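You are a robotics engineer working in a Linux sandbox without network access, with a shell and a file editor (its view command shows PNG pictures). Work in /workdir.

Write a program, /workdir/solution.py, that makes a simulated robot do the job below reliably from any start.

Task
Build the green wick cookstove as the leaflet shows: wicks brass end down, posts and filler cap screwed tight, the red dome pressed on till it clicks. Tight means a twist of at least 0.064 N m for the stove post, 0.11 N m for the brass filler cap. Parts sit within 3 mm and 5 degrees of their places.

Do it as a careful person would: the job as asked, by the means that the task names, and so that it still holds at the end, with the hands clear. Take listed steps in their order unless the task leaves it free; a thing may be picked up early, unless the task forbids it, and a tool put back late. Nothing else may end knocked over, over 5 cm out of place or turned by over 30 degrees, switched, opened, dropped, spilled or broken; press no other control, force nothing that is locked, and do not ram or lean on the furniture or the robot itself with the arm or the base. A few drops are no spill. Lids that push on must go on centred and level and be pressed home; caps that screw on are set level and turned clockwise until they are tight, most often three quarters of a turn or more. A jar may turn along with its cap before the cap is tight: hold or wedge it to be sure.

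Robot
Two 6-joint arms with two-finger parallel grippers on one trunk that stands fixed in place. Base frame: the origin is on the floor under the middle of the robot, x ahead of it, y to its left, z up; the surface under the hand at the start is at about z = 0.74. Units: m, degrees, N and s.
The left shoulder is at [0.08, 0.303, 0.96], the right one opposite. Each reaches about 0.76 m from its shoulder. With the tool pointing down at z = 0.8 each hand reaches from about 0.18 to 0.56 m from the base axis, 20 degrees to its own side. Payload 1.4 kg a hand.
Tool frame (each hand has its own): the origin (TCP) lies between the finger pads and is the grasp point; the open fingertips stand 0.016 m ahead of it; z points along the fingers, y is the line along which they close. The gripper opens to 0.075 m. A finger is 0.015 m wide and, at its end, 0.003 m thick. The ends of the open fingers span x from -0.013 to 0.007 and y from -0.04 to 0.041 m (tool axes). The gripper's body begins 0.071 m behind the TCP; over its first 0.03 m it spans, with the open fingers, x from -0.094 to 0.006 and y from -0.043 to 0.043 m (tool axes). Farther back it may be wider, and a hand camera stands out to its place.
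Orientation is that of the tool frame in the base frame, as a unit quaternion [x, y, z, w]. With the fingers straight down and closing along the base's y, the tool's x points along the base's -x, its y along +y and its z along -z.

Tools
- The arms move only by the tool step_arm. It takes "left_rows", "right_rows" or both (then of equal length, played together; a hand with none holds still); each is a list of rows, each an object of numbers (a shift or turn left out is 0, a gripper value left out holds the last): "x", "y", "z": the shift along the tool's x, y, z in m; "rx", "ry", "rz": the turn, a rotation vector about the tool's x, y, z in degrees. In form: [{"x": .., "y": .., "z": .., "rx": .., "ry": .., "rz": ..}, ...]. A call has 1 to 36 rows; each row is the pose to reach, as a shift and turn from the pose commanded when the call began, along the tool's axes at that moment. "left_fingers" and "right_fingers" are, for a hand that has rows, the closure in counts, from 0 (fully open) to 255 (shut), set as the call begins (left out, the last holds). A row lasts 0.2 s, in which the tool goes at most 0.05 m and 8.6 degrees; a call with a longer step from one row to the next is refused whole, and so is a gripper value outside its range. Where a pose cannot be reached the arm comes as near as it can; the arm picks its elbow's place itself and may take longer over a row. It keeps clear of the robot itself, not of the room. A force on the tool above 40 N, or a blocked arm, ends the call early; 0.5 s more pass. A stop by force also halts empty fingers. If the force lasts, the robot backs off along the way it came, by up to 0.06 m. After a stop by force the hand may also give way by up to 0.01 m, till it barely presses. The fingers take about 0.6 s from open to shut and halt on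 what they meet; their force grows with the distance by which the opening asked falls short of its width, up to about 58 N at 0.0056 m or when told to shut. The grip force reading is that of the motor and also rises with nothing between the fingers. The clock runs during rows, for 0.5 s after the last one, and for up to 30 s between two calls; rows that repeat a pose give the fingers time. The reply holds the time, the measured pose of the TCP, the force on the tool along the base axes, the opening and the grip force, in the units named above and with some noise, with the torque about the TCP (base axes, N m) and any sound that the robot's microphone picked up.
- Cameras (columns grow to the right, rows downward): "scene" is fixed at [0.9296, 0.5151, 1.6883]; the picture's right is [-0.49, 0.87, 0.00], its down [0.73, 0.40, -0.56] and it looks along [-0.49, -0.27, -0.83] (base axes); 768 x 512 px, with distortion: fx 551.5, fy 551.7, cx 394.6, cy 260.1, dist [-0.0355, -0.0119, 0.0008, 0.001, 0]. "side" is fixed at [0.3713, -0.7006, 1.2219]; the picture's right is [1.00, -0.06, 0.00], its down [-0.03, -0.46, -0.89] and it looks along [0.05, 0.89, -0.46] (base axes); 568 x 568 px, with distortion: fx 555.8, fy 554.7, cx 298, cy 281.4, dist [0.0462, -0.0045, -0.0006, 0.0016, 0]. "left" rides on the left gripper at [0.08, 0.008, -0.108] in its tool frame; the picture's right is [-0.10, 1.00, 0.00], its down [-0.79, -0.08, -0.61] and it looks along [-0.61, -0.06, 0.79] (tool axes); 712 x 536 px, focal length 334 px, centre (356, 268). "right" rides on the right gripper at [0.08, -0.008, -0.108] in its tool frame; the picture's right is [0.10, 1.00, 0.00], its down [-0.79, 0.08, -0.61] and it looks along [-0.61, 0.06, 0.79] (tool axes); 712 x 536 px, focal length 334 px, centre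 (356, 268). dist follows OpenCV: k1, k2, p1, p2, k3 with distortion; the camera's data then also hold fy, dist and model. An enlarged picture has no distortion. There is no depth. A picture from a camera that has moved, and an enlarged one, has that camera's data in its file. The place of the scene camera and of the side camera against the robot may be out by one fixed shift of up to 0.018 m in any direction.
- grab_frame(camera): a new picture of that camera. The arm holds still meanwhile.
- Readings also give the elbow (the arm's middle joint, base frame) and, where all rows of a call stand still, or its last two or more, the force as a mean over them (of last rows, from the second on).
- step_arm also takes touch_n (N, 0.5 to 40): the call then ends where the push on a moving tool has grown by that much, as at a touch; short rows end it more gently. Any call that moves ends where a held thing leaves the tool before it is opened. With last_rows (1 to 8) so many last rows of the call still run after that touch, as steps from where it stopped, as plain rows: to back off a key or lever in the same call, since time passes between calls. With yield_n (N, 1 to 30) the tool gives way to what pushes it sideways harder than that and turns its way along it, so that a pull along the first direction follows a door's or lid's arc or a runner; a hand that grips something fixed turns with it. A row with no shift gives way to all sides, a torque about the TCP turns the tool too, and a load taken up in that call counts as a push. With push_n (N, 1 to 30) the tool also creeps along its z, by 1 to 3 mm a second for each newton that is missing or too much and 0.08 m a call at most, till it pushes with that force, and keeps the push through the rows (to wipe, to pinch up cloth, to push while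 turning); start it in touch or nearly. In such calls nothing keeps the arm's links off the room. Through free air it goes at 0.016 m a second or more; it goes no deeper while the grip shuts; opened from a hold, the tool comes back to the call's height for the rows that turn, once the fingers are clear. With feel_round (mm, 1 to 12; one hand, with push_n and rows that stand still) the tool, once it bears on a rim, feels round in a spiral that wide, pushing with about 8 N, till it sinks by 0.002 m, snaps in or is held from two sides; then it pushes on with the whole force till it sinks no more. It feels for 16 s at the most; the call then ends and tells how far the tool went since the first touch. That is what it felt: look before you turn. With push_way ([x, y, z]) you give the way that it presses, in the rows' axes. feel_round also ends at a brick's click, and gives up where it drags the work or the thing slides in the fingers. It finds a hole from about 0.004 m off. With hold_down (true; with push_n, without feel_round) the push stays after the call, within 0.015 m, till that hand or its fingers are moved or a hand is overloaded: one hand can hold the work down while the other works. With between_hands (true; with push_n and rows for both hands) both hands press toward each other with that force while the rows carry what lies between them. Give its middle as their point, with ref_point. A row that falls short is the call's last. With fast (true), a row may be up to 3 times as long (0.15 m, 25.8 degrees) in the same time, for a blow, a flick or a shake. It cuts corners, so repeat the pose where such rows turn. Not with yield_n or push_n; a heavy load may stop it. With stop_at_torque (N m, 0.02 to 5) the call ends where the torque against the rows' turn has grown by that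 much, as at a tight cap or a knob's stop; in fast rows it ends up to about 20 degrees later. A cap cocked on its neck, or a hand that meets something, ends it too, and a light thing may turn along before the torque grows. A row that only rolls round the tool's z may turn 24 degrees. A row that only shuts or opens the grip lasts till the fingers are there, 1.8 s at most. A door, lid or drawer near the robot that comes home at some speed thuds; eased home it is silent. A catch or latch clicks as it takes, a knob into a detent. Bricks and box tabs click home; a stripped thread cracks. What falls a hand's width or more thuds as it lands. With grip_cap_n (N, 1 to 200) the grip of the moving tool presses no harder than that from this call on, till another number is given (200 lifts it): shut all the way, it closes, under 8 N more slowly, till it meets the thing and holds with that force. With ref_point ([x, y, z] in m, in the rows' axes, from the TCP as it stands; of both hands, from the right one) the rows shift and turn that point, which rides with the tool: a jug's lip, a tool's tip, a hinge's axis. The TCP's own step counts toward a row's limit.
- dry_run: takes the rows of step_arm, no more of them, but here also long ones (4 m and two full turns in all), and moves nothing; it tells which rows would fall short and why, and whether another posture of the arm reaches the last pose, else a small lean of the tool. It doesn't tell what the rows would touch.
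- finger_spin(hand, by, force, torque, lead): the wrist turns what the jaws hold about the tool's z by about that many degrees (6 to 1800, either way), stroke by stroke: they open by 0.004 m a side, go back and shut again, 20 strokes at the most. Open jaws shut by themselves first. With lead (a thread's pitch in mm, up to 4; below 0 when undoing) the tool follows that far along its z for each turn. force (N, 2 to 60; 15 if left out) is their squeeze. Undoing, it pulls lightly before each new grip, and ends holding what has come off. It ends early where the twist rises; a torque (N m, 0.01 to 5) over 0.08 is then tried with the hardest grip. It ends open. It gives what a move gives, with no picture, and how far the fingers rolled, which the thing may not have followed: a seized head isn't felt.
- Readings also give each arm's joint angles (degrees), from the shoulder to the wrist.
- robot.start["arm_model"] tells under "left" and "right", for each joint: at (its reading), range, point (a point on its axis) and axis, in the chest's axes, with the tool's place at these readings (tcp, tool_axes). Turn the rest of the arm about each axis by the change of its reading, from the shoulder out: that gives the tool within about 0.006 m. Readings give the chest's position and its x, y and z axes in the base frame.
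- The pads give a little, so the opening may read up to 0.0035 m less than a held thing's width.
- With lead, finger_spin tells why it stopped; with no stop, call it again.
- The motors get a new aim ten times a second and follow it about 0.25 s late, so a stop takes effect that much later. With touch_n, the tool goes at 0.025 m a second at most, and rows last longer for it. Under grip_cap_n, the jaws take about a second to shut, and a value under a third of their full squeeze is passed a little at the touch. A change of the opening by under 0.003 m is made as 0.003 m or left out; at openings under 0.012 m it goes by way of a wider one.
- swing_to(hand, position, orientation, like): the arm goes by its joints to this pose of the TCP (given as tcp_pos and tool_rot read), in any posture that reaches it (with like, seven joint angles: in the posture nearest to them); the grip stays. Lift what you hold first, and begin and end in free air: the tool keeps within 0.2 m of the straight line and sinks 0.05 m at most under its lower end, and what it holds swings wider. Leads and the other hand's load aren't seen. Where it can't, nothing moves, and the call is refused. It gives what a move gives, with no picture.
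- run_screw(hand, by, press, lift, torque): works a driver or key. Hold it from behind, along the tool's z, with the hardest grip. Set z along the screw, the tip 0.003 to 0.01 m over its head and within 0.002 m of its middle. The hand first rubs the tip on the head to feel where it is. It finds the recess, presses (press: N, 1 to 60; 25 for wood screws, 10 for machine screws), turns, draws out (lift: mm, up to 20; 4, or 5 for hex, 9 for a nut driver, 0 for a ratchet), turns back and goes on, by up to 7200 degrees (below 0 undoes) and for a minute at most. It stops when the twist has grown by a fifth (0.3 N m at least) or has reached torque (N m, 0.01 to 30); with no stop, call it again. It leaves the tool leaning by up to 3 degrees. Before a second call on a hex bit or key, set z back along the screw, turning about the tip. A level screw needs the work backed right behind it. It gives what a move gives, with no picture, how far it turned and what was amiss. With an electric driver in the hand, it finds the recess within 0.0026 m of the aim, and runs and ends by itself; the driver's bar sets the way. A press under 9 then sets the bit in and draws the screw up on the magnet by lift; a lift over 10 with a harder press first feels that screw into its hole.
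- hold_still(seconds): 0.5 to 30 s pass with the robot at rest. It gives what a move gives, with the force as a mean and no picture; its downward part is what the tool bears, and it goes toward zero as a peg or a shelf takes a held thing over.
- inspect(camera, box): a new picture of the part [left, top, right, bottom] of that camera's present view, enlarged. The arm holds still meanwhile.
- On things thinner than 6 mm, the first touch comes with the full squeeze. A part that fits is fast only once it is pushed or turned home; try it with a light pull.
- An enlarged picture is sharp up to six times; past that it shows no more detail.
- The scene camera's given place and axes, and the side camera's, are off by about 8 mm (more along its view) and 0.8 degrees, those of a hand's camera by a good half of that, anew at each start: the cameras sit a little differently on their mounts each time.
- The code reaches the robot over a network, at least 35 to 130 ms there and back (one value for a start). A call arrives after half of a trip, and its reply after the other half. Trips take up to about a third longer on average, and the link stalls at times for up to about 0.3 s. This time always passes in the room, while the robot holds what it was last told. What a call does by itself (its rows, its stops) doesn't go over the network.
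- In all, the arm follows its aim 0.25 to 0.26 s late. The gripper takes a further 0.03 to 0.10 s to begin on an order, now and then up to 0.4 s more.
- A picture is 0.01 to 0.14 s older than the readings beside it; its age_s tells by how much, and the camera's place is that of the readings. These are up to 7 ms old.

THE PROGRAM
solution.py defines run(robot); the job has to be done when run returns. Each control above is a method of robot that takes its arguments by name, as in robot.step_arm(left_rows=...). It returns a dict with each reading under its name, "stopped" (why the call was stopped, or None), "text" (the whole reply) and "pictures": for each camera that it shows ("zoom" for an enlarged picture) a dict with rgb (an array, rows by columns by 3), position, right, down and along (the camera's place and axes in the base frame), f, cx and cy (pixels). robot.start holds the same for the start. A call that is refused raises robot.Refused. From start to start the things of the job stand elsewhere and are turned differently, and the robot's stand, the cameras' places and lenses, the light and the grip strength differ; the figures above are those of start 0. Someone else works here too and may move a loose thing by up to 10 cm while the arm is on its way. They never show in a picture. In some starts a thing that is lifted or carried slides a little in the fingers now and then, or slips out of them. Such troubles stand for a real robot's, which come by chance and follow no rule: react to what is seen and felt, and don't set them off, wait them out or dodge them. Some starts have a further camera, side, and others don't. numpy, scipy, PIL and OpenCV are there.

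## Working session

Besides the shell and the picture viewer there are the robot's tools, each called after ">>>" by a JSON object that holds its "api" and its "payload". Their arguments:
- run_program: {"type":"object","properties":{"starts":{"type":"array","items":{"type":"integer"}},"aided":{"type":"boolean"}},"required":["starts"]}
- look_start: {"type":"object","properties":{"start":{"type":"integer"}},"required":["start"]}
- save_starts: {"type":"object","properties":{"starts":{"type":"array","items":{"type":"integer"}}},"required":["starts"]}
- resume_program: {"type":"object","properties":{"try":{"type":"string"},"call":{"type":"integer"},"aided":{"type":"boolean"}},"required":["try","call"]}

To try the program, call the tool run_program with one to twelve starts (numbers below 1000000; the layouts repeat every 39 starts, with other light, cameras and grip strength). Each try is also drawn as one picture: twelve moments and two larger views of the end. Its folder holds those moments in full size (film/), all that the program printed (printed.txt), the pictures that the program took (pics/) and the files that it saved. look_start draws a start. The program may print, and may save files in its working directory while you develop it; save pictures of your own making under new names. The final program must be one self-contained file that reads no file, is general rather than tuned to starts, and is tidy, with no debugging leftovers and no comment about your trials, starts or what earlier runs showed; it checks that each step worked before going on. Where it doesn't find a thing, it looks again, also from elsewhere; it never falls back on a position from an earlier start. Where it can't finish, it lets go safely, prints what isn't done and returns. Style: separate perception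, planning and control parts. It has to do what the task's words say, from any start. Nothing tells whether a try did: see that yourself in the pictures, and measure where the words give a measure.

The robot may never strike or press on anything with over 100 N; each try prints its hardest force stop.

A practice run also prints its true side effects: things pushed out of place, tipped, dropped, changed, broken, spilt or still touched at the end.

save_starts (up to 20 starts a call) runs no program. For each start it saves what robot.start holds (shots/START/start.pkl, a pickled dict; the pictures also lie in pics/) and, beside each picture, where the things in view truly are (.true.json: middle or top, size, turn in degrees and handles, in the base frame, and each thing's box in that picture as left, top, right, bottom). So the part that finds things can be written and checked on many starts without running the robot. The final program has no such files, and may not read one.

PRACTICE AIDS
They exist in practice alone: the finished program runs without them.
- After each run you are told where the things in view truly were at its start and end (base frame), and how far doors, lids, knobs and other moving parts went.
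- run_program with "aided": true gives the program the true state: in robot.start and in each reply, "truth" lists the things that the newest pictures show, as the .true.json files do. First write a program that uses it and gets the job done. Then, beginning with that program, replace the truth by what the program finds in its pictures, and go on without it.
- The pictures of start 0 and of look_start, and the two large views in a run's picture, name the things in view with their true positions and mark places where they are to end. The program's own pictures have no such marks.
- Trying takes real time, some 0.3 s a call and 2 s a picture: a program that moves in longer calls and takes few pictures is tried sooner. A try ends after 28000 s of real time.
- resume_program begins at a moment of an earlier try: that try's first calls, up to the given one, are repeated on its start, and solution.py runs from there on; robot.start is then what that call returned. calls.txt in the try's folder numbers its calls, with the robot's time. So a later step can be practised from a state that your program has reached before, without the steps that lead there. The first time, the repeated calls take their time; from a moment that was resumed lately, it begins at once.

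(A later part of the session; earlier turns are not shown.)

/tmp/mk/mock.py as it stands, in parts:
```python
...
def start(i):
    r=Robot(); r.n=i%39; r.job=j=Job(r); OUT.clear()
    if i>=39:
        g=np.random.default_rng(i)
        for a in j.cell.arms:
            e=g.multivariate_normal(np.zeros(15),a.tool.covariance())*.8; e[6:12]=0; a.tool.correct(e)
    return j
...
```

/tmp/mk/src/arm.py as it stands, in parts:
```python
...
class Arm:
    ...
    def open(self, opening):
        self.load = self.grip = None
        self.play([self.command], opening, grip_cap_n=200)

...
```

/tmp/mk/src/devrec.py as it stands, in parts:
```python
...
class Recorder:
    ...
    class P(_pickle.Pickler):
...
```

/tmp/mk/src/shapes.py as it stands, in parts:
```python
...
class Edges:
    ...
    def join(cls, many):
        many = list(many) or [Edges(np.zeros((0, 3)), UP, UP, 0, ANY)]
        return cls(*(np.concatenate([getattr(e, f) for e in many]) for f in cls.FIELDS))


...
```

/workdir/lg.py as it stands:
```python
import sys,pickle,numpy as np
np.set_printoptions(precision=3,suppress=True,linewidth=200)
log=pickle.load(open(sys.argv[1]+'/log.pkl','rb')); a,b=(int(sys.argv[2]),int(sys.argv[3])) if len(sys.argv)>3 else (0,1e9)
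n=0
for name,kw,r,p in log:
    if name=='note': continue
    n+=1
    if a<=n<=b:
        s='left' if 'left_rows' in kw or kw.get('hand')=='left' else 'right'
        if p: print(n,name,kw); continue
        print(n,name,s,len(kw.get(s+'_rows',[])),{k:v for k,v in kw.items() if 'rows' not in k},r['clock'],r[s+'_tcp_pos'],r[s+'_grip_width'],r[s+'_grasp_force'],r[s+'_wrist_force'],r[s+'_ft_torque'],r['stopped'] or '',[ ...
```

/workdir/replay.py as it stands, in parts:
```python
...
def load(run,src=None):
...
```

```bash
cd /workdir && awk -F'[][ ]' '$2>=1020 && $2<=1040' runs/035_start109/dev.txt | grep -E "obs|thread" | cut -c1-130; python lg.py runs/035_start109 849 856 | cut -c1-200; python show.py runs/035_start109 1027 1035 811; 
```

```text
[1020 222 2376] obs post f504 score 0.87 n84 [-0.12  3.42 -2.43  1.74  0.41  0.01]
[1023 228 2399] obs tank f419 score 0.81 n208 [-0.45  1.19  3.    0.37  0.07  0.11]
[1023 228 2400] obs post f419 score 0.87 n69 [ 2.35 -3.91 -1.23 -1.35 -0.74 -0.02]
[1027 233 2419] obs tank f428 score 0.78 n222 [-0.69  1.31  0.79  0.2  -0.02  0.12]
[1027 233 2420] obs post f428 score 0.88 n69 [ 1.76 -2.7  -2.06 -1.03 -0.58 -0.01]
[1035 239 2450] obs tank f427 score 0.77 n231 [-1.25 -0.33 -1.46 -0.12  0.08  0.23]
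[1035 239 2450] obs post f427 score 0.87 n70 [-0.78  3.32 -2.41  1.97  0.72 -0.01]
[1035 239 2450] on thread? miss [1.58 0.37 5.19 0.82 0.93] F [-0.9 -0.5  4.5] w12.9  
[1040 245 2471] obs tank f772 score 0.76 n177 [ 0.91  0.67  1.78  0.07  0.02 -0.24]
[1040 245 2471] obs post f772 score 0.11 n162 [-0.05  0.12  1.84  0.78 -2.46 -0.02]
849 inspect {'camera': 'right', 'box': [111, 0, 525, 311]}
850 step_arm left 3 {} 1058.0 [0.5565, 0.2206, 0.9284] 0.0129 42.4 [-3.8, 0.1, -1.9] [-0.04, -0.05, -0.01]  
851 step_arm left 3 {} 1059.2 [0.5568, 0.2204, 0.9396] 0.0129 42.3 [-2.8, 0.1, -1.9] [0.0, -0.02, 0.0]  
852 step_arm left 4 {} 1060.5 [0.5569, 0.2204, 0.9397] 0.0129 41.9 [-3.0, 0.5, -1.3] [0.0, -0.03, -0.05]  
853 inspect {'camera': 'left', 'box': [0, 0, 476, 359]}
854 inspect {'camera': 'right', 'box': [105, 0, 532, 321]}
855 step_arm left 2 {} 1063.3 [0.5545, 0.2204, 0.9363] 0.0129 42.2 [2.9, 1.3, 2.0] [-0.01, 0.01, 0.03]  
856 step_arm left 1 {} 1064.1 [0.5538, 0.2212, 0.9358] 0.0129 41.5 [2.6, -1.0, 3.2] [-0.02, 0.08, 0.04]  
1027 runs/035_start109/pics/1083_zoom.png [('tank', 0.78), ('post', 0.88)]
1035 runs/035_start109/pics/1091_zoom.png [('tank', 0.77), ('post', 0.87)]
811 runs/035_start109/pics/861_zoom.png [('tank', 0.68), ('post', 0.81)]
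811 runs/035_start109/pics/862_zoom.png [('tank', 0.78), ('post', 0.0)]
```

View /workdir/v/m.png

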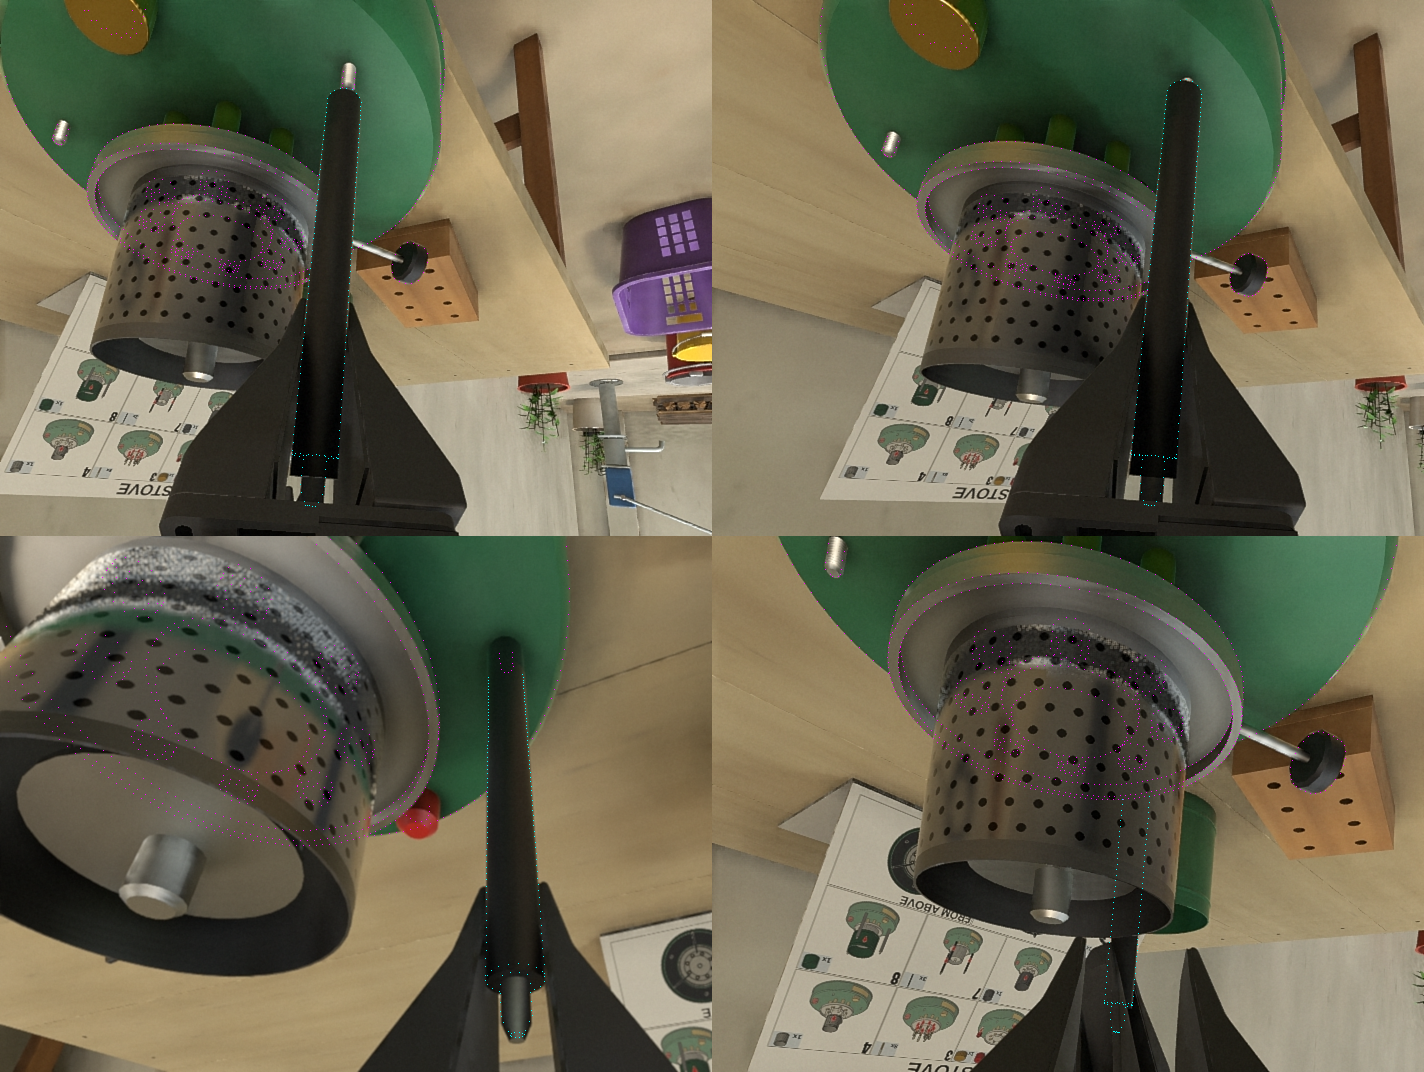

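```bash
cd /workdir && python - <<'E'
import pickle,numpy as np
np.set_printoptions(precision=2,suppress=True)
for i in range(39):
    s=pickle.load(open(f'shots/{i}/start.pkl','rb')); P=s['pictures']
    o=[]
    for c in ('scene','side'):
        if c in P:
            p=np.array(P[c]['position']); d=p-[.46,.08,.8]
            o.append('%s %s az%4.0f el%3.0f d%.2f f%3.0f %s'%(c,p,np.degrees(np.arctan2(d[1],d[0])),np.degrees(np.arctan2(d[2],np.hypot(*d[:2]))),np.linalg.norm(d),P[c]['f'],np.asarray(P[c]['rgb']).shape[1::-1]))
    print(i,' | '.join(o))
for r in ('035_start109','035_start65','034_start70','034_start43'):
    s=pickle.load(open(f'runs/{r}/start.pkl','rb')); print(r,{c:np.array(p['position']) for c,p in s['pictures'].items() if c in('scene','side')})
E
cat src/belief.py
```

```text
0 scene [0.93 0.52 1.69] az  43 el 54 d1.09 f552 (768, 512) | side [ 0.37 -0.7   1.22] az -96 el 28 d0.89 f556 (568, 568)
1 scene [ 0.7  -1.04  1.62] az -78 el 36 d1.41 f673 (768, 512) | side [-0.01  0.87  1.09] az 121 el 18 d0.97 f542 (568, 568)
2 scene [0.31 1.   1.89] az  99 el 49 d1.44 f673 (768, 512) | side [0.2  1.32 1.37] az 102 el 24 d1.39 f766 (568, 568)
3 scene [ 0.78 -0.47  1.59] az -60 el 51 d1.01 f563 (768, 512) | side [ 0.3  -0.74  1.25] az-101 el 29 d0.95 f660 (568, 568)
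4 scene [0.91 0.51 1.65] az  43 el 54 d1.05 f503 (768, 512) | side [0.11 0.97 1.11] az 111 el 18 d1.01 f497 (568, 568)
5 scene [0.09 0.79 1.42] az 117 el 38 d1.02 f636 (768, 512) | side [ 0.02 -0.73  1.07] az-119 el 17 d0.96 f544 (568, 568)
6 scene [0.53 1.01 1.42] az  86 el 34 d1.12 f549 (768, 512) | side [-0.09  1.29  1.32] az 114 el 21 d1.43 f699 (568, 568)
7 scene [ 0.09 -0.34  1.75] az-132 el 60 d1.10 f568 (768, 512) | side [0.51 1.06 1.27] az  87 el 26 d1.09 f698 (568, 568)
8 scene [0.38 0.96 1.44] az  95 el 36 d1.09 f644 (768, 512) | side [-0.2   1.13  1.43] az 122 el 27 d1.39 f720 (568, 568)
9 scene [0.35 0.66 1.64] az 100 el 55 d1.03 f550 (768, 512) | side [-0.15 -0.93  1.4 ] az-121 el 27 d1.32 f790 (568, 568)
10 scene [-0.06  0.82  1.41] az 125 el 34 d1.09 f673 (768, 512) | side [-0.24  1.64  1.46] az 114 el 21 d1.83 f790 (568, 568)
11 scene [0.08 0.73 1.43] az 120 el 40 d0.99 f619 (768, 512) | side [-0.11  1.56  1.37] az 111 el 20 d1.69 f790 (568, 568)
12 scene [0.28 0.74 1.59] az 105 el 49 d1.05 f626 (768, 512) | side [-0.01  1.27  1.19] az 111 el 17 d1.33 f790 (568, 568)
13 scene [ 0.26 -0.43  1.72] az-111 el 59 d1.07 f512 (768, 512) | side [ 0.33 -1.16  1.32] az -96 el 23 d1.35 f790 (568, 568)
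14 scene [0.24 1.22 1.74] az 101 el 39 d1.49 f673 (768, 512) | side [0.17 1.8  1.48] az  99 el 21 d1.87 f790 (568, 568)
15 scene [-0.29  0.86  1.8 ] az 134 el 43 d1.47 f673 (768, 512) | side [0.22 1.06 1.24] az 104 el 23 d1.10 f644 (568, 568)
16 scene [ 0.3  -0.57  1.65] az-104 el 52 d1.08 f583 (768, 512) | side [ 0.33 -0.87  1.11] az -98 el 18 d1.01 f692 (568, 568)
17 scene [-0.45  1.    2.17] az 135 el 47 d1.88 f673 (768, 512) | side [0.14 1.04 1.16] az 109 el 20 d1.07 f635 (568, 568)
18 scene [-0.01  0.83  1.44] az 122 el 36 d1.09 f673 (768, 512) | side [-0.13  1.69  1.37] az 110 el 18 d1.80 f790 (568, 568)
19 scene [0.83 0.59 1.64] az  54 el 53 d1.05 f549 (768, 512) | side [ 0.45 -0.73  1.27] az -91 el 30 d0.94 f532 (568, 568)
20 scene [0.36 0.66 1.67] az 100 el 56 d1.05 f513 (768, 512) | side [ 0.3  -0.87  1.09] az -99 el 17 d1.01 f596 (568, 568)
21 scene [ 0.05 -0.3   1.68] az-138 el 58 d1.05 f626 (768, 512) | side [0.45 1.34 1.38] az  91 el 25 d1.39 f704 (568, 568)
22 scene [ 0.36 -0.5   1.75] az-100 el 58 d1.12 f580 (768, 512) | side [-0.21  1.6   1.41] az 114 el 20 d1.77 f790 (568, 568)
23 scene [0.96 0.57 1.55] az  44 el 47 d1.03 f497 (768, 512) | side [ 0.01 -0.68  1.3 ] az-121 el 30 d1.02 f606 (568, 568)
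24 scene [0.34 0.67 1.62] az 101 el 54 d1.02 f567 (768, 512) | side [ 0.36 -0.87  1.1 ] az -96 el 17 d1.00 f651 (568, 568)
25 scene [0.41 0.84 1.51] az  93 el 43 d1.04 f576 (768, 512) | side [ 0.7  -0.84  1.23] az -75 el 24 d1.04 f601 (568, 568)
26 scene [0.47 0.94 1.54] az  90 el 41 d1.14 f575 (768, 512) | side [0.14 1.08 1.07] az 108 el 14 d1.08 f447 (568, 568)
27 scene [ 0.66 -0.37  1.69] az -66 el 61 d1.01 f514 (768, 512) | side [-0.06 -0.96  1.24] az-117 el 21 d1.24 f790 (568, 568)
28 scene [0.04 0.81 1.48] az 120 el 39 d1.08 f621 (768, 512) | side [ 0.52 -1.09  1.2 ] az -87 el 19 d1.23 f790 (568, 568)
29 scene [0.07 1.17 1.63] az 110 el 36 d1.42 f673 (768, 512) | side [ 0.19 -1.07  1.15] az-103 el 16 d1.23 f790 (568, 568)
30 scene [0.02 1.13 1.63] az 113 el 36 d1.41 f673 (768, 512) | side [-0.1  -1.02  1.36] az-117 el 24 d1.35 f790 (568, 568)
31 scene [0.33 0.81 1.64] az 100 el 49 d1.12 f673 (768, 512) | side [0.05 1.32 1.35] az 108 el 23 d1.42 f712 (568, 568)
32 scene [0.29 0.86 1.57] az 102 el 44 d1.11 f529 (768, 512) | side [-0.09  1.33  1.18] az 114 el 16 d1.42 f734 (568, 568)
33 scene [0.62 0.83 1.48] az  78 el 42 d1.03 f530 (768, 512) | side [-0.03  0.87  1.2 ] az 122 el 23 d1.02 f447 (568, 568)
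34 scene [0.19 0.88 1.55] az 109 el 42 d1.13 f556 (768, 512) | side [0.09 1.43 1.14] az 105 el 14 d1.44 f678 (568, 568)
35 scene [0.46 0.68 1.62] az  90 el 54 d1.01 f590 (768, 512) | side [-0.22 -1.47  1.22] az-114 el 14 d1.75 f790 (568, 568)
36 scene [0.6  0.81 1.37] az  79 el 37 d0.94 f585 (768, 512) | side [0.03 1.2  1.27] az 111 el 21 d1.29 f692 (568, 568)
37 scene [ 0.84 -0.51  1.5 ] az -57 el 45 d0.99 f570 (768, 512) | side [ 0.11 -0.76  1.11] az-112 el 19 d0.96 f733 (568, 568)
38 scene [0.36 0.79 1.62] az  98 el 49 d1.09 f596 (768, 512) | side [-0.58  1.4   1.36] az 128 el 19 d1.77 f790 (568, 568)
035_start109 {'scene': array([-0.02,  0.67,  2.04]), 'side': array([0.46, 1.06, 1.3 ])}
035_start65 {'scene': array([0.24, 0.92, 1.51]), 'side': array([0.03, 1.41, 1.15])}
034_start70 {'scene': array([ 0.2 , -0.42,  1.72]), 'side': array([ 0.57, -0.81,  1.34])}
034_start43 {'scene': array([1.  , 0.65, 1.47]), 'side': array([ 0.34, -0.78,  1.22])}
from vision import *
from scipy.linalg import block_diag


class Frame:
    """A pose that rides on a parent frame, or stands in the base frame."""

    def __init__(self, local, parent=None):
        self.local, self.parent, self.slot = local, parent, None

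    @property
    def pose(self):
        return self.local if self.parent is None else self.parent.pose @ self.local

    def twists(self, size):
        """How the frame moves in the base frame with each of the unknowns."""
        twists = np.zeros((6, size)) if self.parent is None else self.parent.twists(size)
        twists[:, self.slot] += carry(self.pose)
        return twists

    def correct(self, step):
        self.local = nudge(self.local, step)


class Thing(Frame):
    def __init__(self, model, local, parent=None):
        super().__init__(local, parent)
        self.model, self.seat = model, None

    def rides_on(self, other):
        return self is other or isinstance(self.parent, Thing) and self.parent.rides_on(other)


class Tool:
    """An arm's tool frame. The joints read wrong by a lasting error and by one that changes as they turn (degrees), and by
    as much as shifts the tool a fixed way (m). That shift about makes up for the lasting error in the arm's rest posture."""
    LASTING = np.array([0.6, 0.6, 0.6, 2.5, 2.5, 2.5])
    PASSING = np.array([0.1, 0.17, 0.2, 0.3, 0.22, 0.22])
    MEMORY = np.array([0.5, 25.0, 30.0, 30.0, 10.0, 10.0])
    REST = np.array([0.0, 10.0, 100.0, 70.0, 0.0, 0.0])

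    def __init__(self, kin, q):
        self.kin, self.q, self.slot = kin, q, None
        self.lasting, self.passing, self.shift = np.zeros(6), np.zeros(6), np.zeros(3)
        self.pose = self.at(q)

    def covariance(self):
        """What is known of the errors beforehand."""
        causes = np.diag(np.r_[self.LASTING, self.PASSING, [2.5 * MM] * 3])
        causes[12:, :6] = -self.kin.rates(self.REST)[:, :3].T * np.radians(self.LASTING)
        return causes @ causes.T

    def drift(self, q):
        return self.kin.shifting(q) @ self.shift

    def joints(self, q):
        """The true joint angles at these readings."""
        return q + self.lasting + self.passing + self.drift(q)

    def at(self, q):
        return self.kin.forward(self.joints(q))

    def reading(self, t):
        """The joints' readings when the tool truly is at t, or as near to it as they can come."""
        goal, tried = pose(-self.shift) @ t, []
        for _ in range(4):
            q, slack = self.kin.inverse(goal)
            q -= self.lasting + self.passing
            miss = offset(self.at(q), t)
            tried.append((np.linalg.norm(miss[:3]) if slack > 0.002 else np.inf, q))
            goal = nudge(goal, miss)
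        return min(tried, key=lambda option: option[0])[1]

    def twists(self, size):
        points, axes, _ = self.kin.frames(self.joints(self.q))
        joints = np.radians(np.c_[np.cross(points, axes), axes].T)
        twists = np.zeros((6, size))
        twists[:, self.slot] = np.c_[joints, joints, joints @ self.kin.shifting(self.q)]
        return twists

    def correct(self, step):
        self.lasting, self.passing, self.shift = self.lasting + step[:6], self.passing + step[6:12], self.shift + step[12:]
        self.pose = self.at(self.q)


class Belief:
    """A Kalman filter over the arms' errors, the cameras' mounts and the poses of all things, standing or held."""

    def __init__(self):
        self.frames, self.covariance = [], np.zeros((0, 0))

    def enrol(self, frame, covariance):
        size = len(self.covariance)
        frame.slot = slice(size, size + len(covariance))
        self.frames.append(frame)
        self.covariance = block_diag(self.covariance, covariance)
        return frame

    def rates(self, frame, against):
        """How the frame's pose against another frame (None: the base) changes with the unknowns, in its own axes."""
        size = len(self.covariance)
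        return carry(inv(frame.pose)) @ (frame.twists(size) - (0 if against is None else against.twists(size)))

    def relative(self, frame, against):
        """The frame's pose in the axes of another, and its covariance."""
        rates = self.rates(frame, against)
        return inv(against.pose) @ frame.pose, rates @ self.covariance @ rates.T

    def sight(self, camera, frame, fit, floor):
        """Takes in a picture's fit, trusting it no further than the covariance floor."""
        temper = np.linalg.inv(np.eye(6) + fit.information @ floor)
        information, pull = temper @ fit.information, temper @ fit.pull
        total = np.zeros(len(self.covariance))
        for _ in range(3):
            rates = self.rates(frame, camera)
            miss = offset(fit.pose, inv(camera.pose) @ frame.pose) - rates @ total
            gain = self.covariance @ rates.T @ np.linalg.inv(np.eye(6) + information @ rates @ self.covariance @ rates.T)
            step = gain @ (pull - information @ miss) - total
            total += step
            for f in self.frames:
                f.correct(step[f.slot])
        self.covariance -= gain @ information @ rates @ self.covariance
        self.covariance = (self.covariance + self.covariance.T) / 2

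    def moved(self, tool, q):
        """The arm's joints have turned to these readings."""
        kept = np.exp(-np.abs(q - tool.q) / tool.MEMORY)
        slot = slice(tool.slot.start + 6, tool.slot.start + 12)
        self.covariance[slot] *= kept[:, None]
        self.covariance[:, slot] *= kept
        self.covariance[slot, slot] += np.diag(tool.PASSING ** 2 * (1 - kept ** 2))
        tool.q, tool.passing = q, tool.passing * kept
        tool.pose = tool.at(q)

    def loosen(self, frame, covariance):
        """The frame may have moved by that much."""
        self.covariance[frame.slot, frame.slot] += covariance

    def attach(self, frame, parent):
        """The frame stays where it is and rides on that parent from now on."""
        rates = self.rates(frame, parent)
        self.covariance[frame.slot] = rates @ self.covariance
        self.covariance[:, frame.slot] = self.covariance @ rates.T
        frame.local, frame.parent = frame.pose if parent is None else inv(parent.pose) @ frame.pose, parent

    def reset(self, frame, local, parent, covariance):
        """Forgets all that was known of the frame."""
        self.covariance[frame.slot] = 0
        self.covariance[:, frame.slot] = 0
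        self.loosen(frame, covariance)
        frame.local, frame.parent = local, parent
```

```bash
cd /workdir && wc -l src/*.py
```

```text
   135 src/arm.py
   151 src/belief.py
   100 src/devrec.py
    12 src/exp0.py
    32 src/exp1.py
    10 src/exp10.py
    11 src/exp11.py
    12 src/exp12.py
    23 src/exp13.py
    48 src/exp14.py
    22 src/exp15.py
    35 src/exp16.py
    12 src/exp17.py
    21 src/exp18.py
    17 src/exp19.py
    59 src/exp2.py
     9 src/exp20.py
    42 src/exp21.py
    24 src/exp22.py
     6 src/exp23.py
    22 src/exp24.py
    39 src/exp3.py
    31 src/exp3a.py
    20 src/exp4.py
    23 src/exp5.py
    31 src/exp6.py
    32 src/exp7.py
    32 src/exp8.py
    17 src/exp9.py
    25 src/exp_base.py
   152 src/eyes.py
   112 src/finding.py
   390 src/fitter.py
    10 src/head.py
   132 src/job.py
   134 src/kin.py
    92 src/old_survey.py
   108 src/parts.py
   190 src/planning.py
   212 src/room.py
   180 src/shapes.py
   152 src/staging.py
   194 src/vision.py
   159 src/work.py
  3270 total
```

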